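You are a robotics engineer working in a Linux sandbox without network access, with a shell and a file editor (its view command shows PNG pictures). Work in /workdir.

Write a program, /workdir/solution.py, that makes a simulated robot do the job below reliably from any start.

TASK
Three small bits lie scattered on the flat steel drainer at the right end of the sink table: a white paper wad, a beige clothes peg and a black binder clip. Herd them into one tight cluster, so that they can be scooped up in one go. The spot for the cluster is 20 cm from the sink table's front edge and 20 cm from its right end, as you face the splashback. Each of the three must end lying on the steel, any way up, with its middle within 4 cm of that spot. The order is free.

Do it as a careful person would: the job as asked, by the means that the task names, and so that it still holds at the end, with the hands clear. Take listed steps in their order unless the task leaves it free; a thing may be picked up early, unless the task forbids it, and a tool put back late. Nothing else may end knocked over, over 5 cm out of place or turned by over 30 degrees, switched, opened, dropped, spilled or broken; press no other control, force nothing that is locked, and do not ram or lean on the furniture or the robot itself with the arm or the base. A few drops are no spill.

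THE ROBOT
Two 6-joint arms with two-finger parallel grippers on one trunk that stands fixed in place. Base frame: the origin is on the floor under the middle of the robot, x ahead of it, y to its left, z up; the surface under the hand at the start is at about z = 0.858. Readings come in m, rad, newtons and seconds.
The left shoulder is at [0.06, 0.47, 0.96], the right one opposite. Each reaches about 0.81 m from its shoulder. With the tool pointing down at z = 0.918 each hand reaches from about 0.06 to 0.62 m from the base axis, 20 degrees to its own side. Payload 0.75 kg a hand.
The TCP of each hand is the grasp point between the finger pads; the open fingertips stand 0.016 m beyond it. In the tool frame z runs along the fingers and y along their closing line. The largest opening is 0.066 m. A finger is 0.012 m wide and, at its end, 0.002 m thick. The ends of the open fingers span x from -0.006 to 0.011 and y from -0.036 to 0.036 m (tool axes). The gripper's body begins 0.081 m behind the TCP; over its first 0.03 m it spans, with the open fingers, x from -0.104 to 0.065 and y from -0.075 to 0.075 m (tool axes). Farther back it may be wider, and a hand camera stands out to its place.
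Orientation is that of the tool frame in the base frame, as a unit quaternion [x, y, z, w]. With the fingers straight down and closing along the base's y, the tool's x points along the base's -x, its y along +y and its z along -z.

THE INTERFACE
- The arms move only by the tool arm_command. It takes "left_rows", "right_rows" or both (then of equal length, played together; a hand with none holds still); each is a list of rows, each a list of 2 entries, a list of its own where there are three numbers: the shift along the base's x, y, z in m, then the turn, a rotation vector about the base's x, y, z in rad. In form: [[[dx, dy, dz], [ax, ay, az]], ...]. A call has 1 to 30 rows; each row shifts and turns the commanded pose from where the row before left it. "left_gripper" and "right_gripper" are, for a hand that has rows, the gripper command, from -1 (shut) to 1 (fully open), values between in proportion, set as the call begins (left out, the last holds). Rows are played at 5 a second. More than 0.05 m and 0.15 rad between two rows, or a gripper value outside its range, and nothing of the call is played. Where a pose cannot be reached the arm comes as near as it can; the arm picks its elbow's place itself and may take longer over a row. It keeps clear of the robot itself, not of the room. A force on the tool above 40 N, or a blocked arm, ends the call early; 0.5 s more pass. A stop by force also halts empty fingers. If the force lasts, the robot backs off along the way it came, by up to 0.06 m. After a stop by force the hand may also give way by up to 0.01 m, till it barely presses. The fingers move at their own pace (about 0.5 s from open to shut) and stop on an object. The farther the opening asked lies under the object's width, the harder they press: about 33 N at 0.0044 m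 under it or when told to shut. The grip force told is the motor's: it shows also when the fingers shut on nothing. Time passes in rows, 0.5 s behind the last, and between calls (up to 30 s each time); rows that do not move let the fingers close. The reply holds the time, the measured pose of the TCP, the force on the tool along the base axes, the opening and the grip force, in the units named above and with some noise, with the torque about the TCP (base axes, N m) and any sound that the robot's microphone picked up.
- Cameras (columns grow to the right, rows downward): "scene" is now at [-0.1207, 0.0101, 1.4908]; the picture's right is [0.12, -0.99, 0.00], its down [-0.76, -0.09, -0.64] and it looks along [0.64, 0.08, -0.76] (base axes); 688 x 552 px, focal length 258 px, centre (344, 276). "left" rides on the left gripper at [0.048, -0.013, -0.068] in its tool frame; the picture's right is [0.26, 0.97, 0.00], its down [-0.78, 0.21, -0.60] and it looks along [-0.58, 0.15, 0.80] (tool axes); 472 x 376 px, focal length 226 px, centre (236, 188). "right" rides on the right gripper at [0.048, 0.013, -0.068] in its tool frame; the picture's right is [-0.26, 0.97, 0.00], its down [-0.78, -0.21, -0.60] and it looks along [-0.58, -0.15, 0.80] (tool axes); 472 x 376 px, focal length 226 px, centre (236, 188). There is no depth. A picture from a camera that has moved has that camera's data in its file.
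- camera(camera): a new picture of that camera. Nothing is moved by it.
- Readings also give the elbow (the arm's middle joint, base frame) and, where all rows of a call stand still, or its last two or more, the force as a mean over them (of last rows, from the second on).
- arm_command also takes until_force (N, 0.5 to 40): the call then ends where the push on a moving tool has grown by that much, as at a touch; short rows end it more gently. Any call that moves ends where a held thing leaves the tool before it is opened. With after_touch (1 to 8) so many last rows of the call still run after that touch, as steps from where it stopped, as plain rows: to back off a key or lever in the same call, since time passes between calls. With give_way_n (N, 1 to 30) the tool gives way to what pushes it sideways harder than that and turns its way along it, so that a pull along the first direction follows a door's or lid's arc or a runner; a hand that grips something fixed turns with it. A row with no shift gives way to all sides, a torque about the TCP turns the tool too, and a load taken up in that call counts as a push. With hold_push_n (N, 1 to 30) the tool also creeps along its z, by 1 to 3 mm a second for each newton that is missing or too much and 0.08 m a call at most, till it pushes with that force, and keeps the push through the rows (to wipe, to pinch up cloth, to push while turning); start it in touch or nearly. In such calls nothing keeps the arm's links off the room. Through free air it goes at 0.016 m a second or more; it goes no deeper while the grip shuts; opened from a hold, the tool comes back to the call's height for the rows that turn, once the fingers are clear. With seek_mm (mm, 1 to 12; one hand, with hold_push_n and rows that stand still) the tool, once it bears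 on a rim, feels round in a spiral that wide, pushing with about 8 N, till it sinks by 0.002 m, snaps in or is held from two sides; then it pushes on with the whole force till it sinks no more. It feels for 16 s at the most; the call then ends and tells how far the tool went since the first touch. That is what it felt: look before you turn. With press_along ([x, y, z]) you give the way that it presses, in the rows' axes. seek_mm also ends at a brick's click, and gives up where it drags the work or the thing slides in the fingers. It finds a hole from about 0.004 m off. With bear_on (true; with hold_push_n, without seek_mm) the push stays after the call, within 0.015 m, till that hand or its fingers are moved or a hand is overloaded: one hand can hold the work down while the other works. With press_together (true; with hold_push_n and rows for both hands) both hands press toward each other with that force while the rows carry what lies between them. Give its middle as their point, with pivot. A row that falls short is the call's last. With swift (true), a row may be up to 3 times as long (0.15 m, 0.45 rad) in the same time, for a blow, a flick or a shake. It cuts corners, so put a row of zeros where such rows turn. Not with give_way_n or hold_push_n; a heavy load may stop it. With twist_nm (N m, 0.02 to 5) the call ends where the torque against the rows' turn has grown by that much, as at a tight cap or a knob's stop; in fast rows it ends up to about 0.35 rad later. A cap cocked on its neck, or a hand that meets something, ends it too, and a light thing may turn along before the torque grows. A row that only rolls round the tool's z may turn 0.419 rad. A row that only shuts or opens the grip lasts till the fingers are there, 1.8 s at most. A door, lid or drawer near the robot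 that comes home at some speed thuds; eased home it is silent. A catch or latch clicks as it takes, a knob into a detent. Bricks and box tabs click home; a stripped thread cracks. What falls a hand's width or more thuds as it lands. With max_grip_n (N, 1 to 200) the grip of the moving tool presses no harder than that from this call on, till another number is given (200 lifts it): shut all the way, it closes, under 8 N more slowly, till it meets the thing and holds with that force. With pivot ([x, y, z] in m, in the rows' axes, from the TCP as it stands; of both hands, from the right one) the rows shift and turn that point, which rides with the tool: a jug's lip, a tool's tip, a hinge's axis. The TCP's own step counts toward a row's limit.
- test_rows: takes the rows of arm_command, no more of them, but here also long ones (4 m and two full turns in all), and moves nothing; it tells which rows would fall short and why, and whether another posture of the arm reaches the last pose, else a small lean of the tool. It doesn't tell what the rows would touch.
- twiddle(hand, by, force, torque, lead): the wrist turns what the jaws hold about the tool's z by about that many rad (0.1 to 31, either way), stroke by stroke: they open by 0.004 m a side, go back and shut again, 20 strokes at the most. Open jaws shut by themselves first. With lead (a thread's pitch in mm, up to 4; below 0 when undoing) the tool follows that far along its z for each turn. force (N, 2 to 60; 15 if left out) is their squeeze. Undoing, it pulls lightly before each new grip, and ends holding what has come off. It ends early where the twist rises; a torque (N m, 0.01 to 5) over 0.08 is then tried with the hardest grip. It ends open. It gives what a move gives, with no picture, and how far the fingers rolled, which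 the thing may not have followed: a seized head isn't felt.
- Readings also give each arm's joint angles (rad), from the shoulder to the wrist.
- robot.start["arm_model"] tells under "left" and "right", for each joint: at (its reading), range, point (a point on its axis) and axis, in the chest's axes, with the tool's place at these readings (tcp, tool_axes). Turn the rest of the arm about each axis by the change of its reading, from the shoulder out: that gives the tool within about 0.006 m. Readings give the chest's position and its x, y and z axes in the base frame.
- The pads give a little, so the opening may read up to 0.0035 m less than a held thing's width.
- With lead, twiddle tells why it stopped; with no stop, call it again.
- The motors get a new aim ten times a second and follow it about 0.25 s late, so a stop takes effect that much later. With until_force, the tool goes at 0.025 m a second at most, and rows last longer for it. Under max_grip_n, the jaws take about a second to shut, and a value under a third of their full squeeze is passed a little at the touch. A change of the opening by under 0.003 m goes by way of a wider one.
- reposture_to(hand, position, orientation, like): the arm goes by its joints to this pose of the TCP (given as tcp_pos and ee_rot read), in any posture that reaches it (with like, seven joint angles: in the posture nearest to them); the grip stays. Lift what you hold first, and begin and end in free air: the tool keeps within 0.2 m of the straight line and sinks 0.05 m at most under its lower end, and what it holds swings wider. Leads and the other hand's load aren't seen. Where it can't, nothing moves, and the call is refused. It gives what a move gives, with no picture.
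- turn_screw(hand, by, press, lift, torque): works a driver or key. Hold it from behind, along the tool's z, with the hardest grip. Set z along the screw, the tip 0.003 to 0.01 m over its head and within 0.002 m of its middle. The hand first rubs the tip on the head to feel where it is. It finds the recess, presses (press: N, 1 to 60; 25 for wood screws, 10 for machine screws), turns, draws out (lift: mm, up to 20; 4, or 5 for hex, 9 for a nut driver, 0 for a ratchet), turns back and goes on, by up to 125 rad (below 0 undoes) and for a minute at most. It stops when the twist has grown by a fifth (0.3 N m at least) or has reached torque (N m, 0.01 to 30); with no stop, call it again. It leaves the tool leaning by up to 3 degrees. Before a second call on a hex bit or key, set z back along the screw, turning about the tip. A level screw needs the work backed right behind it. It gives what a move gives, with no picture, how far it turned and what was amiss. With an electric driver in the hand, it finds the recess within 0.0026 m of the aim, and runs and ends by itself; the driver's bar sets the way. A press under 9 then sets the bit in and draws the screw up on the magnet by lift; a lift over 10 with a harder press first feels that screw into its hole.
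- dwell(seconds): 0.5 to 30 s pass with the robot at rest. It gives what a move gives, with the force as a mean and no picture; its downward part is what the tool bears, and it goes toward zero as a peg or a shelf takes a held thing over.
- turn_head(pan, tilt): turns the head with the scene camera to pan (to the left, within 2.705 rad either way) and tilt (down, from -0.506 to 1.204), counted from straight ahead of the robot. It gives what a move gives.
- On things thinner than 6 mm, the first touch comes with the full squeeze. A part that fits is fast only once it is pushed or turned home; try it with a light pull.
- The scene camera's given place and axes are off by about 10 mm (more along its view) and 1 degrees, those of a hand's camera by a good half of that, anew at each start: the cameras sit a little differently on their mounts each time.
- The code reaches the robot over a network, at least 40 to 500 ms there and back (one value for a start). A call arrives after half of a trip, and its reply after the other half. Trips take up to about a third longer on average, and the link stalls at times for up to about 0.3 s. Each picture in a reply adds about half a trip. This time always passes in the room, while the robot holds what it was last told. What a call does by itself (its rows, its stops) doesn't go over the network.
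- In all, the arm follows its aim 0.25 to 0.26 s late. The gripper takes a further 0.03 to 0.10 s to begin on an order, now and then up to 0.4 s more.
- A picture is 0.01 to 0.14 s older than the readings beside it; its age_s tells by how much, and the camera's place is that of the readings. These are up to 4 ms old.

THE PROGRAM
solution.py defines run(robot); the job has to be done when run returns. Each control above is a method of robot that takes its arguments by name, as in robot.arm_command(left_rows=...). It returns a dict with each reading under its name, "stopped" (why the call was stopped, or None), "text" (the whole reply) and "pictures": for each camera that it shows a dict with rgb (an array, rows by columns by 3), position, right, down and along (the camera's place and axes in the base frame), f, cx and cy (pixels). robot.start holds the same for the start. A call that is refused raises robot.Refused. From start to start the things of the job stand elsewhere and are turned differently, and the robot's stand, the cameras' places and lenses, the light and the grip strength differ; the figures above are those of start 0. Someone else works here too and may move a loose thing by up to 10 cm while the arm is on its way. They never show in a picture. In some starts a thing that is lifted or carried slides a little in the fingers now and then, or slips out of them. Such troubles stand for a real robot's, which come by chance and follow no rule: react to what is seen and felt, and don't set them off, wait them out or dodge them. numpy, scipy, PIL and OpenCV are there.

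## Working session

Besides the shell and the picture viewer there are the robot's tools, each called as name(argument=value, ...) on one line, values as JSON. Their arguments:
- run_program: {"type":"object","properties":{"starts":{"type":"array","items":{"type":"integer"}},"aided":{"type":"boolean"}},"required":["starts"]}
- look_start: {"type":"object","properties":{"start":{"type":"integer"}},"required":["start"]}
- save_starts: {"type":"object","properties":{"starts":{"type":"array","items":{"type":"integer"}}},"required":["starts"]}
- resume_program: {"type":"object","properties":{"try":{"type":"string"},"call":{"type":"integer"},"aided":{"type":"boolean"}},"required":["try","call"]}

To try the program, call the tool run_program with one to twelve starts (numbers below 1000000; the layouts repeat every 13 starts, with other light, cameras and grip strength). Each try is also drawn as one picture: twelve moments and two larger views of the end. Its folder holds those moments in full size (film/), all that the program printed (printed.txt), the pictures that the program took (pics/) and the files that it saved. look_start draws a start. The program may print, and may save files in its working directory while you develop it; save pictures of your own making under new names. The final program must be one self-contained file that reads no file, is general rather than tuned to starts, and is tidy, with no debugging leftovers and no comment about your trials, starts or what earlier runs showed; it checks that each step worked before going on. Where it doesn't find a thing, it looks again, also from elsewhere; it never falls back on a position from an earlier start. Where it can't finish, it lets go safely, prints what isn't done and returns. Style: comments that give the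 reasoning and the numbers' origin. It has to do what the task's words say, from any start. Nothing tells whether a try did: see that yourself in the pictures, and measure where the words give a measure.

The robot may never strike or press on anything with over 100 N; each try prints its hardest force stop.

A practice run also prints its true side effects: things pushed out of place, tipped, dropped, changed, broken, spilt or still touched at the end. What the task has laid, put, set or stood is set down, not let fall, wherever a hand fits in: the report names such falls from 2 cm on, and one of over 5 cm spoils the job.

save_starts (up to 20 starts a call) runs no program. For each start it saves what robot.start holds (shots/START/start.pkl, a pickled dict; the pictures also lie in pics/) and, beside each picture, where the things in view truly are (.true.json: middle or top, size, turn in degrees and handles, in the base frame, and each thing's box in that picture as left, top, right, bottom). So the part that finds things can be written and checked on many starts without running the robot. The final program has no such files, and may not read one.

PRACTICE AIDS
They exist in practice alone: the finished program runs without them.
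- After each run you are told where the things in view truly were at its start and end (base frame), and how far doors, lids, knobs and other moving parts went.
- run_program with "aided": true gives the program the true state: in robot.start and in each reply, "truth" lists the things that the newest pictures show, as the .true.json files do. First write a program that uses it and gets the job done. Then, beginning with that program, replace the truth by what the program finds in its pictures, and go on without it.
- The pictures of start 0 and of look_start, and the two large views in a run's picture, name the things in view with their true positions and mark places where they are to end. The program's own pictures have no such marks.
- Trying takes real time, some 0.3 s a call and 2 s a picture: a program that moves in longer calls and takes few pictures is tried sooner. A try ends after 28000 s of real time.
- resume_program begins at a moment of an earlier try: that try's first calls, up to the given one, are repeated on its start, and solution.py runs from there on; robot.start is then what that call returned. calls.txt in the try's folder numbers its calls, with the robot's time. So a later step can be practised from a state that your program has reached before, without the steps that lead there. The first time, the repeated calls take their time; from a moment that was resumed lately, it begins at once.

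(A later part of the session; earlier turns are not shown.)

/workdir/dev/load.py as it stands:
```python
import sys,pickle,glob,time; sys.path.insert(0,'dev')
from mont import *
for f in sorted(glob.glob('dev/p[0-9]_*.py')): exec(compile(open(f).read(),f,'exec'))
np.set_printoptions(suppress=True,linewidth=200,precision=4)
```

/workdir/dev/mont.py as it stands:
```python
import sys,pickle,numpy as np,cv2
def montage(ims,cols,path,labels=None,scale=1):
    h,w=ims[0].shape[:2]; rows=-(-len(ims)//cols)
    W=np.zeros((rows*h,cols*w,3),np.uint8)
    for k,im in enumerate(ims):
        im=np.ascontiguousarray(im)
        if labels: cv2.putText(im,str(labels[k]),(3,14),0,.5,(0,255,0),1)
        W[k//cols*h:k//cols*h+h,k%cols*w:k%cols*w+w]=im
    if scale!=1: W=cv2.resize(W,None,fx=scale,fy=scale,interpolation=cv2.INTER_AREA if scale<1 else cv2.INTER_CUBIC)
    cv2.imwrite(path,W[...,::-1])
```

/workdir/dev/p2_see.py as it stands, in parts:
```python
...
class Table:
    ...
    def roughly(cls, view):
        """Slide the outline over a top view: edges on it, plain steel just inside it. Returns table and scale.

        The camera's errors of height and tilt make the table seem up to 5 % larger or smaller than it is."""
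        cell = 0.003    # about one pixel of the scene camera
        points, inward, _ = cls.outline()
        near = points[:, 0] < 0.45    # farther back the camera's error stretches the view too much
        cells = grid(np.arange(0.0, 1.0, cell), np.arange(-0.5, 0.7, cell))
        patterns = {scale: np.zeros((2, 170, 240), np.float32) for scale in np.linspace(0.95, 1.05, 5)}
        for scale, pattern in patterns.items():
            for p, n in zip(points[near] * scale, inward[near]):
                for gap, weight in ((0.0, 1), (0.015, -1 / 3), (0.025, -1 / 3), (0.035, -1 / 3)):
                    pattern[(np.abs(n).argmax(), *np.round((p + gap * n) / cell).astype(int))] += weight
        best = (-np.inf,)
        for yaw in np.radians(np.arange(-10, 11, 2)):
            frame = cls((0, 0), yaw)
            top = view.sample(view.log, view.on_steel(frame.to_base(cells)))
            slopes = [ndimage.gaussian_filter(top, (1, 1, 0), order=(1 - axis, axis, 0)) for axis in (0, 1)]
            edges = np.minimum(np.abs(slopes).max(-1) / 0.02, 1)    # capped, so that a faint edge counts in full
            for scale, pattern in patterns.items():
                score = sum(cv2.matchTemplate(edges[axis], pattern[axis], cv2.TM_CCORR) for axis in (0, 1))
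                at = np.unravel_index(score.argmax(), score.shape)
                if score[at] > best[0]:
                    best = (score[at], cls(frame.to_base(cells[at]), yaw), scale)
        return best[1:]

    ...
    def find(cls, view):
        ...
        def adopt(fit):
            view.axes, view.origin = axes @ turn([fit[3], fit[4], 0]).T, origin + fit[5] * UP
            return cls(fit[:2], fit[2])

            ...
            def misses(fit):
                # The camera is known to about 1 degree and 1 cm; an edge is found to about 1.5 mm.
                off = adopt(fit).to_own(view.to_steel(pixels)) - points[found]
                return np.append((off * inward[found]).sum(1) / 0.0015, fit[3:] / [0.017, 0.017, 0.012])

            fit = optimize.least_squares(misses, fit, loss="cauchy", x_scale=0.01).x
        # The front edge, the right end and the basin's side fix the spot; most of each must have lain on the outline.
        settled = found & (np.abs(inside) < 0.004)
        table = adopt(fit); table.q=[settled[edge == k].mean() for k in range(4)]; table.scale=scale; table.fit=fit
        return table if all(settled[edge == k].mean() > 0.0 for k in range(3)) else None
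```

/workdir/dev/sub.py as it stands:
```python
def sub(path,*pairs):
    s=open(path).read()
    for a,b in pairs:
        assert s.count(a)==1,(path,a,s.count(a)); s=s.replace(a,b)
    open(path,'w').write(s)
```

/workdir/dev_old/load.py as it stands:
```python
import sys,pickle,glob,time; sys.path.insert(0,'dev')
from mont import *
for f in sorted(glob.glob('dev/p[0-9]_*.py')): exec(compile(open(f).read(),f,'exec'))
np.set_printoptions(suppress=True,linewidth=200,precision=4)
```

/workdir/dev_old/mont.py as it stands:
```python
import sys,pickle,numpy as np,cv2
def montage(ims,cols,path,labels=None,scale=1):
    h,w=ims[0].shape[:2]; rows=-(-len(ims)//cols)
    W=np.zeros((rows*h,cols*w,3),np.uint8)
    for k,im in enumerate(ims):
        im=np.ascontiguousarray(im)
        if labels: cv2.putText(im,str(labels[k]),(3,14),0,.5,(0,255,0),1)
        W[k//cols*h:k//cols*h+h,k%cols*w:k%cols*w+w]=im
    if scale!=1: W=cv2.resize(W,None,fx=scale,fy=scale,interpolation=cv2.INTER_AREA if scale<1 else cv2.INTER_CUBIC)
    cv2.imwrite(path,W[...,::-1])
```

```bash
cd /workdir && cat dev/p4_plan.py dev/p5_job.py
```

```text
def free_run(movers, still, heading):
    """How far one set of discs can slide along `heading` before it meets another."""
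    apart = still[0] - movers[0][:, None]
    ahead, aside = apart @ unit(heading), apart @ left_of(unit(heading))
    chord = (movers[1][:, None] + still[1]) ** 2 - aside ** 2
    meets = (chord > 0) & (ahead > 0)
    return max(0.0, (ahead[meets] - np.sqrt(chord[meets])).min()) if meets.any() else np.inf


def finger_discs(tip, heading, width):
    """The fingertips' footprint up to a bit's height; they stand 3 mm ahead of the tool's axis."""
    corners = grid((-0.001, 0.007), (-width / 2 - 0.002, width / 2 + 0.002)).reshape(-1, 2)
    return Bit.place(corners, tip, heading), np.full(4, 0.003)


def posture(arm, heading, width, places, height=LOOK_HEIGHT):
    """The easiest way to hold the hand over all these places, its camera ahead of the fingers.

    Returns the strain, from 0 for an upright hand and a well bent elbow to about 1, and the tool's axes."""
    # A lean across the stroke lifts one finger; 4.5 mm keep it well below the top of the lowest bit.
    across = min(np.arcsin(0.0045 / (width + 0.002)), 0.3) if width else MAX_LEAN
    leans = grid(np.linspace(-MAX_LEAN, MAX_LEAN, 31), np.linspace(-across, across, 9)).reshape(-1, 2)
    size = np.linalg.norm(leans, axis=1)
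    # The gripper's body begins 97 mm above the tips and stands out 104 mm behind, 65 mm ahead and 75 mm sideways.
    dip = np.maximum(0.104 * leans[:, 0], -0.065 * leans[:, 0]) + 0.075 * np.abs(leans[:, 1])
    clear = (size <= MAX_LEAN) & (0.097 * np.cos(size) - dip * np.sinc(size / np.pi) > 0.025)
    leans, size = Bit.place(leans[clear], 0, heading), size[clear]
    wrists = (places + arm.offset)[:, None] - arm.hand_length * np.sinc(size / np.pi)[:, None] * leans
    rise = STEEL_Z + height + arm.hand_length * np.cos(size) - arm.shoulder[2]
    reach = np.hypot(np.linalg.norm(wrists - arm.shoulder[:2], axis=-1), rise).max(0)
    stretch = np.maximum(reach - EASY_REACH, 0) / (FULL_REACH - EASY_REACH)
    strain = np.where(stretch < 1, 0.35 * (size / MAX_LEAN) ** 2 + 0.55 * stretch ** 2, np.inf)
    out = bearing(places.mean(0) - arm.shoulder[:2])
    facing = out + np.clip(wrap(heading + np.pi - out), -MAX_ROLL, MAX_ROLL)
    return strain.min(), tool_axes(facing, leans[strain.argmin()])


@dataclass
class Stroke:
    """A straight push with two fingertips side by side."""
    kind: type
    heading: float
    width: float
    start: np.ndarray
    end: np.ndarray
    after: dict                # where the bits will then lie
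    gain: float                # how much nearer that brings them, less its risks
    feel: np.ndarray = None    # where the fingers feel for the steel's height
    arm: Arm = None
    rot: np.ndarray = None


@dataclass
class Planner:
    """Chooses the next stroke on one bit."""
    table: Table
    arms: list
    bits: dict
    kind: type
    targets: dict

    def astray(self, bit):
        """A bit's way to its target. It flattens out within 3 cm, so that the worst placed bit counts most."""
        far = np.linalg.norm(bit.middle - self.targets[type(bit)])
        return 0.1 * far + 0.9 * (far - 0.02 if far > 0.03 else 0.01 * (far / 0.03) ** 3)

    def to_go(self, bit):
        """Beyond 0.6 m from both shoulders few directions can be pushed in, so a bit is drawn in from there first."""
        target = self.targets[type(bit)]
        here, there = (min(np.linalg.norm(xy - arm.shoulder[:2]) for arm in self.arms) for xy in (bit.xy, target))
        return self.astray(bit) + bit.detour(target) + 2 * max(0.0, here - max(0.6, there + 0.02))

    def safe(self, bit, heading, length):
        """A bit within 25 mm of an edge may only be moved away from it, at about 35 degrees or more."""
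        way = np.linspace(0, length, 9)
        room = self.table.room(bit.xy + way[:, None] * unit(heading))
        return (room > np.minimum(room[0] + 0.55 * way, 0.025) - 0.001).all()

    @property
    def others(self):
        return [bit for kind, bit in self.bits.items() if kind is not self.kind]

    def may_land(self, fingers):
        """With 6 mm to spare, the error of a look, from the other bits."""
        return all((other.gap_to(fingers[0]) - fingers[1]).min() > 0.006 for other in self.others)

    def strokes(self, heading):
        """The safe strokes in one direction, whichever arm may make them."""
        kind, bit = self.kind, self.bits[self.kind]
        cradle = bit.cradle(heading)
        if cradle is None:
            return
        width, yaw, risk = cradle
        ahead, settled = unit(heading), kind(bit.xy, yaw)
        afar = finger_discs(bit.xy - 0.1 * ahead, heading, width)

        def behind(discs, gap=0.0):
            """How far behind the bit's centre the fingertips stand when they first come this near its discs."""
            return max(0.1 - free_run(afar, (discs[0], discs[1] + gap), heading), 0.01)

        landing, pushing = behind(bit.discs(), LANDING_GAP), behind(settled.discs(kind.SOLID))
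        settling = behind(bit.discs()) - behind(settled.discs())    # how far it moves while it swings round
        start = bit.xy - landing * ahead
        fingers = finger_discs(start, heading, width)
        if not self.may_land(fingers):
            return
        runs = [min(free_run(bit.discs(), other.discs(), heading), free_run(settled.discs(), other.discs(), heading),
                    free_run(fingers, other.discs(), heading) - landing + pushing) for other in self.others]
        now = self.to_go(bit)
        for length in np.arange(0.006 + settling, LONGEST_STROKE, 0.004):
            if not self.safe(bit, heading, length):
                return
            after = {kind: kind(bit.xy + length * ahead, yaw)}
            gain = now - self.to_go(after[kind]) - risk
            for other, run in zip(self.others, runs):
                # What is in the way is taken to slide straight ahead. It may not, so shoving it costs extra.
                shove = length - run + 0.002
                if shove > 0:
                    after[type(other)] = moved = type(other)(other.xy + shove * ahead, other.yaw)
                    gain += min(self.astray(other) - self.astray(moved), 0.0)
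                    gain -= 0.3 * shove if self.safe(other, heading, shove) else np.inf
            if gain > 0:
                yield Stroke(kind, heading, width, start, bit.xy + (length - pushing) * ahead, after, gain)

    def swivels(self):
        """Pokes with shut fingers that turn the peg where it lies, each rated by the best stroke that may follow it.

        A rod that is pushed aside by 30 mm at 22 mm from its middle turns by some 30 degrees and moves by 12 mm."""
        peg = self.bits[Peg]
        for end, side in grid((-1, 1), (-1, 1)).reshape(-1, 2):
            heading = peg.yaw + side * np.pi / 2
            contact = peg.xy + end * 0.022 * unit(peg.yaw) - 0.016 * unit(heading)    # half the peg and a finger
            start = contact - LANDING_GAP * unit(heading)
            turned = Peg(peg.xy + 0.012 * unit(heading), peg.yaw + end * side * 0.55)
            if self.may_land(finger_discs(start, heading, 0.0)) and self.safe(peg, heading, 0.012):
                then = replace(self, bits={**self.bits, Peg: turned}).easiest(None)
                centres, radii = turned.discs()
                shove = sum(max(0.0, (radii - other.gap_to(centres)).max()) for other in self.others)
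                gain = (then.gain if then else 0.0) + self.to_go(peg) - self.to_go(turned) - 1.3 * shove
                # It takes two strokes to reap that gain.
                yield Stroke(Peg, heading, 0.0, start, contact + 0.03 * unit(heading), {Peg: turned}, gain / 2)

    def footing(self, stroke):
        """The stroke's start if that is well on the steel, or else the nearest clear place that is."""
        margin = stroke.width / 2 + 0.015
        if self.table.room(stroke.start) > margin:
            return stroke.start
        places = stroke.start + 0.01 * grid(*[np.arange(-15, 16)] * 2).reshape(-1, 2)
        clear = np.min([self.table.room(places), *(bit.gap_to(places) for bit in self.bits.values())], axis=0) > margin
        return places[np.where(clear, np.linalg.norm(places - stroke.start, axis=1), np.inf).argmin()]

    def easiest(self, busy, strokes=None):
        """The most useful stroke within reach, or None. Strain costs, and so does changing from the `busy` arm."""
        if strokes is None:
            strokes = [stroke for heading in np.radians(np.arange(0, 360, 5)) for stroke in self.strokes(heading)]
        best = None
        for stroke in sorted(strokes, key=lambda stroke: -stroke.gain):
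            if best and stroke.gain < best.gain:
                break
            feel = self.footing(stroke)
            looks = [bits[self.kind].middle for bits in (self.bits, stroke.after)]
            places = np.array([feel, stroke.start, stroke.end, *looks])
            for arm in self.arms:
                strain, rot = posture(arm, stroke.heading, stroke.width, places)
                gain = stroke.gain * max(1 - strain, 0.0) * (1.0 if arm is busy else 0.85)
                if gain > (best.gain if best else 0.0):
                    best = replace(stroke, gain=gain, feel=feel, arm=arm, rot=rot)
        return best

    def best(self, busy):
        """A stroke that is worth making, or None.

        A bit that is near enough is disturbed only for a gain above a stroke's own error of 3 mm. A stray peg on which
        no stroke gains much, as when it lies lengthwise at the end of the arm's reach, is turned first."""
        stray = np.linalg.norm(self.bits[self.kind].middle - self.table.spot) > NEAR_ENOUGH
        choices = [self.easiest(busy)]
        if stray and self.kind is Peg and (choices[0] is None or choices[0].gain < 0.004):
            choices.append(self.easiest(busy, self.swivels()))
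        worthwhile = [stroke for stroke in choices if stroke and stroke.gain > (0.0005 if stray else 0.003)]
        return max(worthwhile, key=lambda stroke: stroke.gain, default=None)


class Job:
    """Positions are kept as the scene camera first saw the table; each arm has its own offset from that."""

    def __init__(self, robot):
        self.robot = robot
        self.arms = [Arm(robot, side) for side in PARKS]
        self.cameras = {arm: HandCamera(arm, robot.start["pictures"][arm.side]) for arm in self.arms}
        self.out = list(self.arms)    # arms that are not parked
        self.table = None
        self.bits = {}                # where each kind of bit is believed to lie
        self.surveyed = set()         # kinds that the last survey showed
        self.close = set()            # kinds that a hand's camera has seen where they now lie
        self.aligned = False          # whether the arms' offset has been found yet
        self.decoys = []              # glints and stains that the scene camera took for a bit

    def picture(self, camera):
        return self.robot.camera(camera=camera)["pictures"][camera]

    def distance(self, kind):
        return np.linalg.norm(self.bits[kind].middle - self.table.spot)

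    def find(self, kind, view, centre, radius, others, slack=0.0):
        """The clip's wires hardly show from afar or in glare, so their direction as last seen from close by helps."""
        facing = self.bits[Clip].yaw if kind is Clip and Clip in self.close else None
        return kind.find(view, self.table, centre, radius, others, slack, facing)

    @staticmethod
    def above(arm, xy):
        """A point at travelling height, drawn in a little so that the elbow stays bent."""
        return np.append(xy + 0.035 * unit(bearing(arm.shoulder[:2] - xy)), STEEL_Z + TRAVEL_HEIGHT)

    def rise(self, arm):
        """Straight up out of the bits, then on to travelling height."""
        if arm.tip[2] < STEEL_Z + LOOK_HEIGHT - 0.01:
            arm.line([*arm.tip[:2], STEEL_Z + LOOK_HEIGHT], arm.rot, free=False)
        if arm.tip[2] < STEEL_Z + TRAVEL_HEIGHT - 0.01:
            arm.line(self.above(arm, arm.tip[:2]), arm.rot)

    def park(self, but=None):
        for arm in [arm for arm in self.out if arm is not but]:
            self.rise(arm)
            arm.swing(PARKS[arm.side], tool_axes(0.0), width=Arm.OPEN)
            self.out.remove(arm)

    def hover(self, arm, xy, rot, width, height=LOOK_HEIGHT):
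        """Bring the fingertips over a place; a long way or a big turn is made at travelling height."""
        self.park(but=arm)
        self.out = [arm]
        goal = np.append(xy + arm.offset, STEEL_Z + height + max(0.0, corner_drop(rot, width) - 0.008))
        if abs(arm.joints_for(goal, rot) - arm.q).max() > 0.5 or arm.tip[2] > STEEL_Z + 2 * TRAVEL_HEIGHT:
            self.rise(arm)
            arm.swing(self.above(arm, goal[:2]), rot)
        arm.line(goal, rot, width=width)

    def survey(self):
        """Find the table and the bits with the scene camera, the hands out of the way, from several head poses."""
        self.park()
        found = {}
        for pan, tilt in HEAD_POSES:
            self.robot.turn_head(pan=pan, tilt=tilt)
            view = View(self.picture("scene"))
            table = Table.find(view)
            if table is None:
                continue
            self.table = self.table or table
            view.move(table, self.table)
            for kind in [kind for kind in KINDS if kind not in found]:
                others = [*found.values(), *(decoy for decoy in self.decoys if type(decoy) is kind)]
                bit = self.find(kind, view, self.table.to_base(np.array([0.3, 0.3])), 0.3, others)    # all the drainer
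                if bit:
                    found[kind] = bit
            if len(found) == len(KINDS):
                break
        for kind in self.close & set(found):
            if np.linalg.norm(found[kind].xy - self.bits[kind].xy) > 0.02:    # more than the two cameras' errors
                self.close.remove(kind)
        self.bits.update(found)
        self.surveyed = set(found)

    def forget(self, kind):
        self.close.discard(kind)
        return self.bits.pop(kind, None)

    def hand_view(self, arm):
        view = self.cameras[arm].view(self.picture(arm.side), arm.width)
        view.origin -= [*arm.offset, arm.floor]
        return view

    def look(self, arm, rot, kind, centre, radius):
        """Look down at a bit from between the open fingers. Returns it and its neighbours, and the intruders.

        Glare or a neighbour may hide it, so the second look is from 75 degrees farther round, towards the middle of
        the wrist's range."""
        bit = self.bits[kind]
        roll = -1.3 * np.sign(wrap(bearing(-rot[:, 0]) - bearing(bit.xy - arm.shoulder[:2])))
        for rot in (rot, rot @ turn([0, 0, -roll])):
            self.hover(arm, bit.middle - 0.008 * unit(bearing(rot[:, 0])), rot, Arm.OPEN)
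            view, seen, others = self.hand_view(arm), {}, []
            for other in [other for other in KINDS if other in self.bits]:
                known, found = self.bits[other], None
                if other is kind:
                    found = self.find(other, view, centre, radius, others, slack=0.02)
                elif np.linalg.norm(known.xy - bit.xy) < 0.06:    # in view, and it may have been shoved a little
                    found = self.find(other, view, known.xy, 0.025, others)
                others.append(found or known)
                if found:
                    seen[other] = found
            if kind in seen:
                self.close |= set(seen)
                unseen = [other for other in self.bits if other not in seen]
                return seen, [other for other in unseen if self.intrudes(other, view, bit, others)]
        return {}, []

    def intrudes(self, kind, view, near, known):
        """Whether a bit that should lie elsewhere shows within a stroke of this one: somebody has put it there.

        Rims, shadows and glints pass for a bit too easily, so it must lie 12 mm clear of the edges and known bits."""
        found = self.find(kind, view, near.xy, 0.07, known, slack=-0.012)
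        return found is not None and all(bit.gap_to(found.xy) > 0.012 for bit in known)

    def meet(self, arm, rot, kind):
        """First close look at a bit after a survey. What the two cameras disagree by is the arm's offset.

        That holds only if nobody has moved the bit meanwhile. The cameras are off by about a centimetre, so a larger
        disagreement is checked by another survey, which repeats to a few millimetres. False if plans must change."""
        before = dict(self.bits)
        seen, intruders = self.look(arm, rot, kind, before[kind].xy, 0.045)
        misses = [bit.xy - before[other].xy for other, bit in seen.items() if other in self.surveyed]
        if not seen or intruders or any(np.linalg.norm(miss) > 0.015 for miss in misses):
            self.survey()
            if any(np.linalg.norm(self.bits[each].xy - before[each].xy) > 0.006 for each in {kind, *seen, *intruders}):
                return False
            if not seen:
                self.decoys.append(self.forget(kind))
                return False
        miss = np.median(misses, axis=0) if misses else np.zeros(2)
        # The first offset is mostly the scene camera's own error, and so a good guess for the other arm too.
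        for each in [arm] if self.aligned else self.arms:
            each.offset += miss
        self.aligned = True
        self.bits.update({other: other(bit.xy - miss, bit.yaw) for other, bit in seen.items()})
        return True

    def search(self, kind):
        """Look with the hands for a bit that the scene camera does not show: where it last lay, then all over."""
        def reaching(xy):
            arm = min(self.arms, key=lambda arm: np.linalg.norm(arm.shoulder[:2] - xy))
            strain, rot = posture(arm, bearing(arm.shoulder[:2] - xy), Arm.OPEN, xy[None], TRAVEL_HEIGHT)
            return [(arm, rot)] if strain < 1 else []

        def confirmed():
            return any(self.meet(arm, rot, kind) for arm, rot in reaching(self.bits[kind].xy))

        if kind in self.bits and confirmed():
            return
        # From travelling height the hand's camera takes in well over 12 cm of the steel.
        for place in self.table.to_base(grid((0.05, 0.17, 0.29, 0.41), (0.08, 0.2, 0.32, 0.44)).reshape(-1, 2)):
            for arm, rot in reaching(place):
                self.forget(kind)
                self.hover(arm, place, rot, Arm.OPEN, TRAVEL_HEIGHT)
                bit = self.find(kind, self.hand_view(arm), place, 0.12, self.bits.values())
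                if bit:
                    self.bits[kind] = bit
                    if confirmed():
                        return
        self.forget(kind)

    def touch(self, arm, xy, rot, width):
        """Feel for the steel, and return the height that the fingertips read on it; it varies with the posture.

        The arm can be as stiff as 5 N a millimetre, so it goes down in small steps till it stays behind or the force
        grows. In free air it stays up to 3 mm behind, and friction changes the force by up to 10 N."""
        xy, drop = xy + arm.offset, corner_drop(rot, width)
        # A bit is 10 mm high or more. The readings err by less, and change by under 7 mm from one touch to the next.
        limit, arm.floor_limit = min(arm.floor_limit, 0.0105), np.inf
        arm.line([*xy, STEEL_Z + drop + 0.017], rot, pace=0.008)
        unloaded = arm.lift
        for depth, lag in ((0.0, 0.005), (0.003, 0.004), (0.006, 0.003), (0.010, 0.003), (0.014, 0.003)):
            arm.line([*xy, STEEL_Z + drop - depth], rot, pace=0.004, free=False)
            height = arm.tip[2] - drop - STEEL_Z
            if height + depth > lag or arm.lift > unloaded + 12:
                if height > limit:
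                    raise Blocked("the fingers landed on something")
                arm.floor, arm.floor_limit = height, height + 0.007
                return arm.tip[2]
        raise Blocked("the fingers found no steel to land on")

    def push(self, stroke, trim):
        """Come down behind the bit, take aim from there and skim over the steel. `trim`: farther, and to the left."""
        arm, rot, kind, ahead = stroke.arm, stroke.rot, stroke.kind, unit(stroke.heading)
        self.hover(arm, stroke.feel, rot, stroke.width)
        on_steel = stroke.feel is stroke.start
        # Where the stroke starts beyond an edge, the fingertips keep higher so as not to catch on it.
        level = self.touch(arm, stroke.feel, rot, stroke.width) + (0.0015 if on_steel else 0.0035)

        def slide(xy, **how):
            arm.line([*(xy + arm.offset), level], rot, pace=0.005, **how)

        if not on_steel:
            arm.line([*arm.tip[:2], STEEL_Z + LOOK_HEIGHT], rot, free=False)
            self.hover(arm, stroke.start, rot, stroke.width)
            slide(stroke.start)
        slide(stroke.start)
        bit = self.bits[kind]
        others = [other for other in self.bits.values() if other is not bit]
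        seen = self.find(kind, self.hand_view(arm), bit.xy, 0.008, others, slack=0.02)
        aim = seen.xy - bit.xy if seen and np.linalg.norm(seen.xy - bit.xy) < 0.01 else np.zeros(2)
        aim = aim + trim[1] * left_of(ahead)
        first, end = stroke.start + aim + 0.3 * LANDING_GAP * ahead, stroke.end + aim + trim[0] * ahead
        # In legs of 3 cm at most: each corrects the height and the line by the readings of the one before.
        for xy in np.linspace(first, end, int(np.linalg.norm(end - first) / 0.03) + 2):
            slide(xy)
        slide(end - 0.007 * ahead, free=False)    # back off first, so that the rising fingers do not tip the bit
        arm.line([*arm.tip[:2], STEEL_Z + LOOK_HEIGHT], rot, free=False)

    def targets(self, kind):
        """Side by side, the middles of peg and clip are 28 mm apart; the first goes half of that past the spot."""
        targets = dict.fromkeys(KINDS, self.table.spot)
        other = {Peg: Clip, Clip: Peg}.get(kind)
        if other in self.bits and self.distance(other) > 0.06:
            targets[kind] = self.table.spot - 0.014 * unit(bearing(self.bits[other].xy - self.table.spot))
        return targets

    def follow_up(self, stroke, before):
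        """See where a stroke has left things. False if its bit is not to be seen, or another has turned up."""
        kind = stroke.kind
        self.bits.update(stroke.after)
        # The bit may have slipped off anywhere along the stroke; if so, it gets a second look from right above.
        centre, radius = (before + self.bits[kind].xy) / 2, np.linalg.norm(self.bits[kind].xy - before) / 2 + 0.025
        for _ in range(2):
            expected = self.bits[kind]
            seen, intruders = self.look(stroke.arm, stroke.rot, kind, centre, radius)
            self.bits.update(seen)
            if not seen or intruders:
                return False
            centre, radius = seen[kind].xy, 0.025
            if np.linalg.norm(centre - expected.xy) < 0.02:
                break
        return True

    def herd(self, kind):
        """Push one bit stroke by stroke, looking after each. False if no stroke was worth starting."""
        targets, busy = self.targets(kind), None
        trim = np.array([0.002, 0.0])    # the footprints are drawn that much too large
        for step in range(12):    # enough to cross the drainer twice
            stroke = Planner(self.table, self.arms, self.bits, kind, targets).best(busy)
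            if stroke is None:
                return step > 0
            if stroke.arm is not busy:
                if busy:
                    self.survey()
                if not self.meet(stroke.arm, stroke.rot, kind):
                    break
                busy = stroke.arm
                continue
            before = self.bits[kind].xy
            self.push(stroke, trim)
            if not self.follow_up(stroke, before):
                break
            ahead = unit(stroke.heading)
            moved, missed = self.bits[kind].xy - before, self.bits[kind].xy - stroke.after[kind].xy
            if np.linalg.norm(moved) < 0.003:    # the fingers fell short of it
                trim[0] = min(trim[0] + 0.005, 0.018)
            else:
                trim[0] = 0.002
                if missed @ ahead < -0.025:      # it slipped off the fingers, so they go more to that side
                    trim[1] = np.clip(trim[1] + 0.002 * np.sign(missed @ left_of(ahead)), -0.004, 0.004)
        return True

    def take_stock(self):
        """Survey, and let a hand look at any bit that does not show, or that seems done without a close look."""
        self.survey()
        for kind in KINDS if self.table else ():
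            if kind not in self.surveyed or (kind not in self.close and self.distance(kind) <= NEAR_ENOUGH):
                self.search(kind)

    def work(self):
        """Take stock and herd a stray bit, till none is left. The wad comes last: it fits into any gap."""
        for _ in range(20):    # three rounds would do if nothing went amiss
            try:
                self.take_stock()
                strays = [kind for kind in self.bits if self.distance(kind) > NEAR_ENOUGH]
                strays.sort(key=lambda kind: (kind is Wad, self.distance(kind)))
                if not any(self.herd(kind) for kind in strays):
                    return
            except Blocked as trouble:
                print("Starting afresh:", trouble)
        self.take_stock()

    def report(self):
        for kind in KINDS:
            if kind not in self.bits:
                print(f"Not done: the {kind.name if self.table else 'table'} cannot be found.")
            else:
                verdict = "Done" if self.distance(kind) <= ALLOWED else "Not done"
                print(f"{verdict}: the {kind.name} lies {self.distance(kind) * 100:.1f} cm from the spot.")


def run(robot):
    job = Job(robot)
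    for step in (job.work, job.park):    # the hands are taken clear whatever became of the work
        try:
            step()
        except (Blocked, robot.Refused) as trouble:
            print("Stopped early:", trouble)
    job.report()
```

```bash
cd /workdir && cp dev/p2_see.py /tmp/p2_5scales.py && python - <<'E'
import sys; sys.path.insert(0,'dev')
from sub import sub
sub('dev/p2_see.py',
 ("np.linspace(0.95, 1.05, 5)","np.linspace(0.95, 1.075, 6)"),
 ("make the table seem up to 5 % larger or smaller than it is.","make the table seem some 5 % larger or smaller than it is."))
E
time python dev/t30.py
```

```text
none [] time 0.7025631089364329
[[0.61 0.74 0.77 0.9  0.94]
 [0.77 0.77 0.81 0.84 0.84]
 [0.71 0.71 0.76 0.82 0.88]
 [0.22 0.37 0.89 1.   1.  ]]
(array([0.95 , 0.975, 1.   , 1.025, 1.05 ]), array([  6, 107, 185,  82,  54]))
True 507 [[-8. -8. -7. -3.  1.  3.  4.]
 [-2. -1. -1.  1.  3.  4.  5.]]
False 361 [[-8. -6. -5. -2.  1.  1.  2.]
 [-6. -5. -2.  0.  2.  2.  3.]]
[]
real	3m16.479s
user	6m1.902s
sys	0m23.116s
```

```bash
cd /workdir && cp /tmp/p2_5scales.py dev/p2_see.py && python - <<'E'
import sys; sys.path.insert(0,'dev')
from sub import sub
sub('dev/p2_see.py',
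 ("        table = adopt(fit); table.q=[settled[edge == k].mean() for k in range(4)]; table.scale=scale; table.fit=fit\n        return table if all(settled[edge == k].mean() > 0.0 for k in range(3)) else None",
  "        return adopt(fit) if all(settled[edge == k].mean() > 0.5 for k in range(3)) else None"))
E
tail -8 dev/p2_see.py; grep -n "linspace(0.95" dev/p2_see.py
cat dev/p[0-9]_*.py > solution.py && python -c "import solution" && awk 'length>120' solution.py | wc -l && wc -l solution.py && cp solution.py dev/final_v3.py && grep -nE "open\(|pickle|truth|imwrite|print\(" solution.py; diff dev/final_v2.py solution.py | head -150
```

```text
                # The camera is known to about 1 degree and 1 cm; an edge is found to about 1.5 mm.
                off = adopt(fit).to_own(view.to_steel(pixels)) - points[found]
                return np.append((off * inward[found]).sum(1) / 0.0015, fit[3:] / [0.017, 0.017, 0.012])

            fit = optimize.least_squares(misses, fit, loss="cauchy", x_scale=0.01).x
        # The front edge, the right end and the basin's side fix the spot; most of each must have lain on the outline.
        settled = found & (np.abs(inside) < 0.004)
        return adopt(fit) if all(settled[edge == k].mean() > 0.5 for k in range(3)) else None
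140:        patterns = {scale: np.zeros((2, 170, 240), np.float32) for scale in np.linspace(0.95, 1.05, 5)}
0
1094 solution.py
1075:                print("Starting afresh:", trouble)
1081:                print(f"Not done: the {kind.name if self.table else 'table'} cannot be found.")
1084:                print(f"{verdict}: the {kind.name} lies {self.distance(kind) * 100:.1f} cm from the spot.")
1093:            print("Stopped early:", trouble)
322c322
<         """Points every 2 cm along the edges, and the inward direction at each."""
---
>         """Points every 2 cm along the edges, the inward direction at each, and the number of its edge."""
324,325c324,325
<         inward = [np.tile(edge[2], (len(p), 1)) for edge, p in zip(cls.EDGES, points)]
<         return np.concatenate(points), np.concatenate(inward).astype(float)
---
>         edge = np.repeat(np.arange(len(points)), [len(p) for p in points])
>         return np.concatenate(points), np.array([inward for _, _, inward in cls.EDGES], float)[edge], edge
329c329,331
<         """Slide the outline over a top view: edges on it, plain steel just inside it."""
---
>         """Slide the outline over a top view: edges on it, plain steel just inside it. Returns table and scale.
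> 
>         The camera's errors of height and tilt make the table seem up to 5 % larger or smaller than it is."""
331c333
<         points, inward = cls.outline()
---
>         points, inward, _ = cls.outline()
334c336,341
<         best = (-np.inf, None)
---
>         patterns = {scale: np.zeros((2, 170, 240), np.float32) for scale in np.linspace(0.95, 1.05, 5)}
>         for scale, pattern in patterns.items():
>             for p, n in zip(points[near] * scale, inward[near]):
>                 for gap, weight in ((0.0, 1), (0.015, -1 / 3), (0.025, -1 / 3), (0.035, -1 / 3)):
>                     pattern[(np.abs(n).argmax(), *np.round((p + gap * n) / cell).astype(int))] += weight
>         best = (-np.inf,)
338,352c345,352
<             score = 0
<             for axis in (0, 1):
<                 slope = ndimage.gaussian_filter(top, (1, 1, 0), order=(1 - axis, axis, 0))
<                 edge = np.minimum(np.abs(slope).max(-1) / 0.02, 1)    # capped, so that a faint edge counts in full
<                 on, beside = np.zeros((2, 170, 240), np.float32)      # cells enough for the outline
<                 for p, n in zip(points[near], inward[near]):
<                     if n[axis]:
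<                         on[tuple(np.round(p / cell).astype(int))] += 1
<                         for gap in (0.015, 0.025, 0.035):
<                             beside[tuple(np.round((p + gap * n) / cell).astype(int))] += 1 / 3
<                 score = score + cv2.matchTemplate(edge, on - beside, cv2.TM_CCORR)
<             at = np.unravel_index(score.argmax(), score.shape)
<             if score[at] > best[0]:
<                 best = (score[at], cls(frame.to_base(cells[at]), yaw))
<         return best[1]
---
>             slopes = [ndimage.gaussian_filter(top, (1, 1, 0), order=(1 - axis, axis, 0)) for axis in (0, 1)]
>             edges = np.minimum(np.abs(slopes).max(-1) / 0.02, 1)    # capped, so that a faint edge counts in full
>             for scale, pattern in patterns.items():
>                 score = sum(cv2.matchTemplate(edges[axis], pattern[axis], cv2.TM_CCORR) for axis in (0, 1))
>                 at = np.unravel_index(score.argmax(), score.shape)
>                 if score[at] > best[0]:
>                     best = (score[at], cls(frame.to_base(cells[at]), yaw), scale)
>         return best[1:]
357,358c357,358
<         table = cls.roughly(view)
<         points, inward = cls.outline()
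---
>         table, scale = cls.roughly(view)
>         points, inward, edge = cls.outline()
363c363,364
<         fit = np.array([*table.corner, table.yaw, 0.0, 0.0, 0.0])
---
>         shrink = (1 / scale - 1) * (np.append(table.corner, STEEL_Z) - origin)    # towards the point under the camera
>         fit = np.array([*(table.corner + shrink[:2]), table.yaw, 0.0, 0.0, -shrink[2]])
369c370
<         for _ in range(3):
---
>         for _ in range(4):
370a372
>             table = adopt(fit)
374,375c376,377
<             found = marked.any(1)
<             pixels = view.on_steel(table.to_base(points + across[marked.argmax(1), None] * inward))[found]
---
>             found, inside = marked.any(1), across[marked.argmax(1)]
>             pixels = view.on_steel(table.to_base(points + inside[:, None] * inward))[found]
383,386c385,387
<             table = adopt(fit)
<         good = np.zeros(len(points), bool)    # most of the front edge, of the right end and of the whole must fit
<         good[found] = np.abs(misses(fit)[:-3]) < 2.5
<         return table if min(good[inward[:, 0] > 0].mean(), good[inward[:, 1] > 0].mean(), good.mean()) > 0.5 else None
---
>         # The front edge, the right end and the basin's side fix the spot; most of each must have lain on the outline.
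>         settled = found & (np.abs(inside) < 0.004)
>         return adopt(fit) if all(settled[edge == k].mean() > 0.5 for k in range(3)) else None
597,598c598,601
<         """A gap that is as wide as it can be without the 11 mm ball slipping through."""
<         return 0.008, 0.0, 0.0
---
>         """A gap of 3 mm, too narrow for its corners. Wedged in a wider one, so light a thing can shoot off like a pip.
> 
>         It slips off sideways more easily for that, which costs only another stroke."""
>         return 0.003, 0.0, 0.0
```

run_program(starts=[40001,41302,42603,43904,45205,46506,47807,49108,50409,51710,53011,54312])

```text
start 40001: the program ran to its end; ended at 371 s after 178 calls; force stops 0; side effects: none; picture: runs/025_start40001/film.png
truly, at the start (base frame, m): drainer top [0.54, -0.02, 0.858], turned -90.0 degrees; clothes peg middle [0.426, 0.067, 0.863], turned 160.0 degrees; binder clip middle [0.231, 0.218, 0.866], turned 31.0 degrees
truly, at the end (base frame, m): paper wad middle [0.379, -0.02, 0.862], turned -118.0 degrees; drainer top [0.54, -0.02, 0.858], turned -90.0 degrees; clothes peg middle [0.413, -0.04, 0.863], turned 171.0 degrees; binder clip middle [0.391, -0.008, 0.866], turned 71.0 degrees; roller brush middle [0.435, 0.429, 0.712], turned to 0.0 degrees (shut 0.0, open 360.0)
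truly, parts that move: roller brush turns from 0 (shut) to 360 (open) degrees: 0 at the start, 0 to 0 on the way, 0 at the end
Done: the clothes peg lies 1.5 cm from the spot.
Done: the binder clip lies 2.2 cm from the spot.
Done: the paper wad lies 2.5 cm from the spot.

start 41302: the program ran to its end; ended at 310 s after 154 calls; force stops 0; side effects: none; picture: runs/025_start41302/film.png
truly, at the start (base frame, m): drainer top [0.54, -0.02, 0.858], turned -90.0 degrees; clothes peg middle [0.539, 0.104, 0.863], turned 156.0 degrees; binder clip middle [0.318, 0.081, 0.866], turned 46.0 degrees; roller brush middle [0.435, 0.429, 0.712], turned to 0.0 degrees (shut 0.0, open 360.0)
truly, at the end (base frame, m): paper wad middle [0.389, -0.035, 0.862], turned -72.0 degrees; drainer top [0.54, -0.02, 0.858], turned -90.0 degrees; clothes peg middle [0.42, -0.012, 0.863], turned 160.0 degrees; binder clip middle [0.421, -0.044, 0.866], turned 88.0 degrees; roller brush middle [0.435, 0.429, 0.712], turned to 0.0 degrees (shut 0.0, open 360.0)
truly, parts that move: roller brush turns from 0 (shut) to 360 (open) degrees: 0 at the start, 0 to 0 on the way, 0 at the end
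Done: the clothes peg lies 2.1 cm from the spot.
Done: the binder clip lies 2.0 cm from the spot.
Done: the paper wad lies 1.6 cm from the spot.

start 42603: the program ran to its end; ended at 414 s after 225 calls; force stops 0; side effects: none; picture: runs/025_start42603/film.png
truly, at the start (base frame, m): paper wad middle [0.307, -0.042, 0.862], turned -108.0 degrees; drainer top [0.59, -0.02, 0.858], turned -90.0 degrees; clothes peg middle [0.516, 0.095, 0.863], turned 137.0 degrees; binder clip middle [0.271, 0.13, 0.866], turned 27.0 degrees
truly, at the end (base frame, m): paper wad middle [0.434, -0.041, 0.862], turned -98.0 degrees; drainer top [0.59, -0.02, 0.858], turned -90.0 degrees; clothes peg middle [0.453, -0.049, 0.863], turned -157.0 degrees; binder clip middle [0.453, -0.009, 0.866], turned -17.0 degrees; roller brush middle [0.485, 0.429, 0.712], turned to 0.0 degrees (shut 0.0, open 360.0)
truly, parts that move: roller brush turns from 0 (shut) to 360 (open) degrees: 0 at the start, 0 to 0 on the way, 0 at the end
Done: the clothes peg lies 2.2 cm from the spot.
Done: the binder clip lies 1.7 cm from the spot.
Done: the paper wad lies 2.4 cm from the spot.

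start 43904: the program ran to its end; ended at 842 s after 404 calls; force stops 0; side effects: none; picture: runs/025_start43904/film.png
truly, at the start (base frame, m): paper wad middle [0.257, -0.042, 0.862], turned -108.0 degrees; drainer top [0.54, -0.02, 0.858], turned -90.0 degrees; clothes peg middle [0.448, 0.125, 0.863], turned 96.0 degrees; binder clip middle [0.271, 0.134, 0.866], turned 100.0 degrees
truly, at the end (base frame, m): paper wad middle [0.387, -0.044, 0.862], turned -110.0 degrees; drainer top [0.54, -0.02, 0.858], turned -90.0 degrees; clothes peg middle [0.407, -0.044, 0.863], turned -119.0 degrees; binder clip middle [0.38, -0.015, 0.866], turned 101.0 degrees; roller brush middle [0.435, 0.429, 0.712], turned to 0.0 degrees (shut 0.0, open 360.0)
truly, parts that move: roller brush turns from 0 (shut) to 360 (open) degrees: 0 at the start, 0 to 0 on the way, 0 at the end
Done: the clothes peg lies 1.8 cm from the spot.
Done: the binder clip lies 2.6 cm from the spot.
Done: the paper wad lies 2.1 cm from the spot.

start 45205: the program ran to its end; ended at 377 s after 169 calls; force stops 0; side effects: none; picture: runs/025_start45205/film.png
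truly, at the start (base frame, m): drainer top [0.54, -0.02, 0.858], turned -90.0 degrees; clothes peg middle [0.423, 0.138, 0.863], turned -81.0 degrees; binder clip middle [0.327, 0.11, 0.866], turned 105.0 degrees; roller brush middle [0.435, 0.429, 0.712], turned to 0.0 degrees (shut 0.0, open 360.0)
truly, at the end (base frame, m): drainer top [0.54, -0.02, 0.858], turned -90.0 degrees; clothes peg middle [0.394, -0.04, 0.863], turned 43.0 degrees; binder clip middle [0.392, -0.003, 0.866], turned 109.0 degrees; roller brush middle [0.435, 0.429, 0.712], turned to 0.0 degrees (shut 0.0, open 360.0)
truly, parts that move: roller brush turns from 0 (shut) to 360 (open) degrees: 0 at the start, 0 to 0 on the way, 0 at the end
Done: the clothes peg lies 1.4 cm from the spot.
Done: the binder clip lies 2.3 cm from the spot.
Done: the paper wad lies 1.4 cm from the spot.

start 46506: the program ran to its end; ended at 406 s after 185 calls; force stops 0; side effects: none; picture: runs/025_start46506/film.png
truly, at the start (base frame, m): paper wad middle [0.257, -0.042, 0.862], turned -108.0 degrees; drainer top [0.54, -0.02, 0.858], turned -90.0 degrees; clothes peg middle [0.493, 0.088, 0.863], turned 152.0 degrees; binder clip middle [0.243, 0.089, 0.866], turned 125.0 degrees
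truly, at the end (base frame, m): paper wad middle [0.389, -0.036, 0.862], turned -65.0 degrees; drainer top [0.54, -0.02, 0.858], turned -90.0 degrees; clothes peg middle [0.429, -0.029, 0.863], turned 170.0 degrees; binder clip middle [0.4, -0.007, 0.866], turned 116.0 degrees; roller brush middle [0.435, 0.429, 0.712], turned to 0.0 degrees (shut 0.0, open 360.0)
truly, parts that move: roller brush turns from 0 (shut) to 360 (open) degrees: 0 at the start, 0 to 0 on the way, 0 at the end
Done: the clothes peg lies 2.7 cm from the spot.
Done: the binder clip lies 2.2 cm from the spot.
Done: the paper wad lies 1.6 cm from the spot.

start 47807: the program ran to its end; ended at 298 s after 139 calls; force stops 0; side effects: none; picture: runs/025_start47807/film.png
truly, at the start (base frame, m): drainer top [0.54, -0.02, 0.858], turned -90.0 degrees; clothes peg middle [0.468, 0.157, 0.863], turned 110.0 degrees; binder clip middle [0.317, 0.049, 0.866], turned 120.0 degrees
truly, at the end (base frame, m): paper wad middle [0.379, -0.034, 0.862], turned -95.0 degrees; drainer top [0.54, -0.02, 0.858], turned -90.0 degrees; clothes peg middle [0.41, -0.003, 0.863], turned 144.0 degrees; binder clip middle [0.397, -0.039, 0.866], turned 128.0 degrees; roller brush middle [0.435, 0.429, 0.712], turned to 0.0 degrees (shut 0.0, open 360.0)
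truly, parts that move: roller brush turns from 0 (shut) to 360 (open) degrees: 0 at the start, 0 to 0 on the way, 0 at the end
Done: the clothes peg lies 2.4 cm from the spot.
Done: the binder clip lies 1.4 cm from the spot.
Done: the paper wad lies 2.3 cm from the spot.

start 49108: the program ran to its end; ended at 766 s after 359 calls; force stops 0; side effects: none; picture: runs/025_start49108/film.png
truly, at the start (base frame, m): paper wad middle [0.257, -0.092, 0.862], turned -108.0 degrees; drainer top [0.54, -0.07, 0.858], turned -90.0 degrees; clothes peg middle [0.299, 0.113, 0.863], turned 134.0 degrees; binder clip middle [0.227, 0.134, 0.866], turned -36.0 degrees; roller brush middle [0.435, 0.379, 0.712], turned to 0.0 degrees (shut 0.0, open 360.0)
truly, at the end (base frame, m): paper wad middle [0.383, -0.08, 0.862], turned -87.0 degrees; drainer top [0.54, -0.07, 0.858], turned -90.0 degrees; clothes peg middle [0.418, -0.074, 0.863], turned 108.0 degrees; binder clip middle [0.397, -0.084, 0.866], turned 0.0 degrees; roller brush middle [0.435, 0.379, 0.712], turned to 0.0 degrees (shut 0.0, open 360.0)
truly, parts that move: roller brush turns from 0 (shut) to 360 (open) degrees: 0 at the start, 0 to 0 on the way, 0 at the end
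Done: the clothes peg lies 1.7 cm from the spot.
Done: the binder clip lies 0.9 cm from the spot.
Done: the paper wad lies 1.8 cm from the spot.

start 50409: the program ran to its end; ended at 352 s after 175 calls; force stops 0; side effects: none; picture: runs/025_start50409/film.png
truly, at the start (base frame, m): paper wad middle [0.257, -0.042, 0.862], turned -108.0 degrees; drainer top [0.54, -0.02, 0.858], turned -90.0 degrees; clothes peg middle [0.311, 0.017, 0.863], turned -162.0 degrees; binder clip middle [0.228, 0.154, 0.866], turned 94.0 degrees; roller brush middle [0.435, 0.429, 0.712], turned to 0.0 degrees (shut 0.0, open 360.0)
truly, at the end (base frame, m): paper wad middle [0.403, -0.037, 0.862], turned -99.0 degrees; drainer top [0.54, -0.02, 0.858], turned -90.0 degrees; clothes peg middle [0.417, -0.046, 0.863], turned -99.0 degrees; binder clip middle [0.384, -0.018, 0.866], turned 111.0 degrees; roller brush middle [0.435, 0.429, 0.712], turned to 0.0 degrees (shut 0.0, open 360.0)
truly, parts that move: roller brush turns from 0 (shut) to 360 (open) degrees: 0 at the start, 0 to 0 on the way, 0 at the end
Done: the clothes peg lies 2.5 cm from the spot.
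Done: the binder clip lies 1.5 cm from the spot.
Done: the paper wad lies 0.8 cm from the spot.

start 51710: the program ran to its end; ended at 857 s after 362 calls; force stops 0; side effects: none; picture: runs/025_start51710/film.png
truly, at the start (base frame, m): paper wad middle [0.307, 0.008, 0.862], turned -108.0 degrees; drainer top [0.59, 0.03, 0.858], turned -90.0 degrees; clothes peg middle [0.523, 0.105, 0.863], turned 52.0 degrees; binder clip middle [0.39, 0.1, 0.866], turned -104.0 degrees
truly, at the end (base frame, m): paper wad middle [0.433, 0.009, 0.862], turned -103.0 degrees; drainer top [0.59, 0.03, 0.858], turned -90.0 degrees; clothes peg middle [0.472, 0.039, 0.863], turned 89.0 degrees; binder clip middle [0.45, 0.02, 0.866], turned -177.0 degrees
truly, parts that move: roller brush turns from 0 (shut) to 360 (open) degrees: 0 at the start, 0 to 0 on the way, 0 at the end
Done: the clothes peg lies 2.4 cm from the spot.
Done: the binder clip lies 0.9 cm from the spot.
Done: the paper wad lies 2.5 cm from the spot.

start 53011: the program ran to its end; ended at 347 s after 192 calls; force stops 0; side effects: none; picture: runs/025_start53011/film.png
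truly, at the start (base frame, m): drainer top [0.54, -0.02, 0.858], turned -90.0 degrees; clothes peg middle [0.456, 0.159, 0.863], turned 136.0 degrees; binder clip middle [0.332, 0.15, 0.866], turned 24.0 degrees
truly, at the end (base frame, m): drainer top [0.54, -0.02, 0.858], turned -90.0 degrees; clothes peg middle [0.405, -0.014, 0.863], turned 134.0 degrees; binder clip middle [0.392, -0.041, 0.866], turned 8.0 degrees; roller brush middle [0.435, 0.429, 0.712], turned to 0.0 degrees (shut 0.0, open 360.0)
truly, parts that move: roller brush turns from 0 (shut) to 360 (open) degrees: 0 at the start, 0 to 0 on the way, 0 at the end
Done: the clothes peg lies 1.3 cm from the spot.
Done: the binder clip lies 2.1 cm from the spot.
Done: the paper wad lies 2.6 cm from the spot.

start 54312: the program ran to its end; ended at 303 s after 140 calls; force stops 0; side effects: none; picture: runs/025_start54312/film.png
truly, at the start (base frame, m): paper wad middle [0.257, -0.092, 0.862], turned -108.0 degrees; drainer top [0.54, -0.07, 0.858], turned -90.0 degrees; clothes peg middle [0.445, 0.077, 0.863], turned 153.0 degrees; binder clip middle [0.299, 0.0, 0.866], turned -61.0 degrees
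truly, at the end (base frame, m): drainer top [0.54, -0.07, 0.858], turned -90.0 degrees; clothes peg middle [0.403, -0.051, 0.863], turned -172.0 degrees; binder clip middle [0.405, -0.086, 0.866], turned -19.0 degrees; roller brush middle [0.435, 0.379, 0.712], turned to 0.0 degrees (shut 0.0, open 360.0)
truly, parts that move: roller brush turns from 0 (shut) to 360 (open) degrees: 0 at the start, 0 to 0 on the way, 0 at the end
Done: the clothes peg lies 2.5 cm from the spot.
Done: the binder clip lies 1.1 cm from the spot.
Done: the paper wad lies 1.3 cm from the spot.
```

```bash
cd /workdir && cat dev/ends.py; ls runs/025_start45205 runs/025_start45205/pics | head -30; grep -l "afresh\|Stopped\|Not done" runs/025_*/printed.txt; cmp solution.py dev/final_v3.py && echo same
```

```text
import sys,glob,json,os,numpy as np,cv2
sys.path.insert(0,'dev'); sys.path.insert(0,'.')
from mont import *
from PIL import Image
ims=[];lab=[]
for d in sorted(sum([glob.glob('runs/'+a) for a in sys.argv[1:]],[]),key=lambda d:int(d.split('start')[1])):
    P=sorted(p for p in glob.glob(d+'/pics/*.png') if 'scene' not in p)
    im=np.array(Image.open(P[-1]).convert('RGB')); ims.append(im[:270,56:416]); lab.append(d.split('start')[1]+' '+os.path.basename(P[-1])[:-4])
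montage(ims,4,'pics/v.png',lab)
runs/025_start45205:
calls.txt
film
film.png
pics
printed.txt
solution.py

runs/025_start45205/pics:
000_left.json
000_left.png
000_right.json
000_right.png
000_scene.json
000_scene.png
005_scene.json
005_scene.png
009_left.json
009_left.png
015_scene.json
015_scene.png
017_scene.json
017_scene.png
021_left.json
021_left.png
027_scene.json
027_scene.png
042_left.json
042_left.png
054_left.json
same
```

```bash
cd /workdir && python dev/ends.py '025_*' 2>&1 | tail -20
```

```text
(no output)
```

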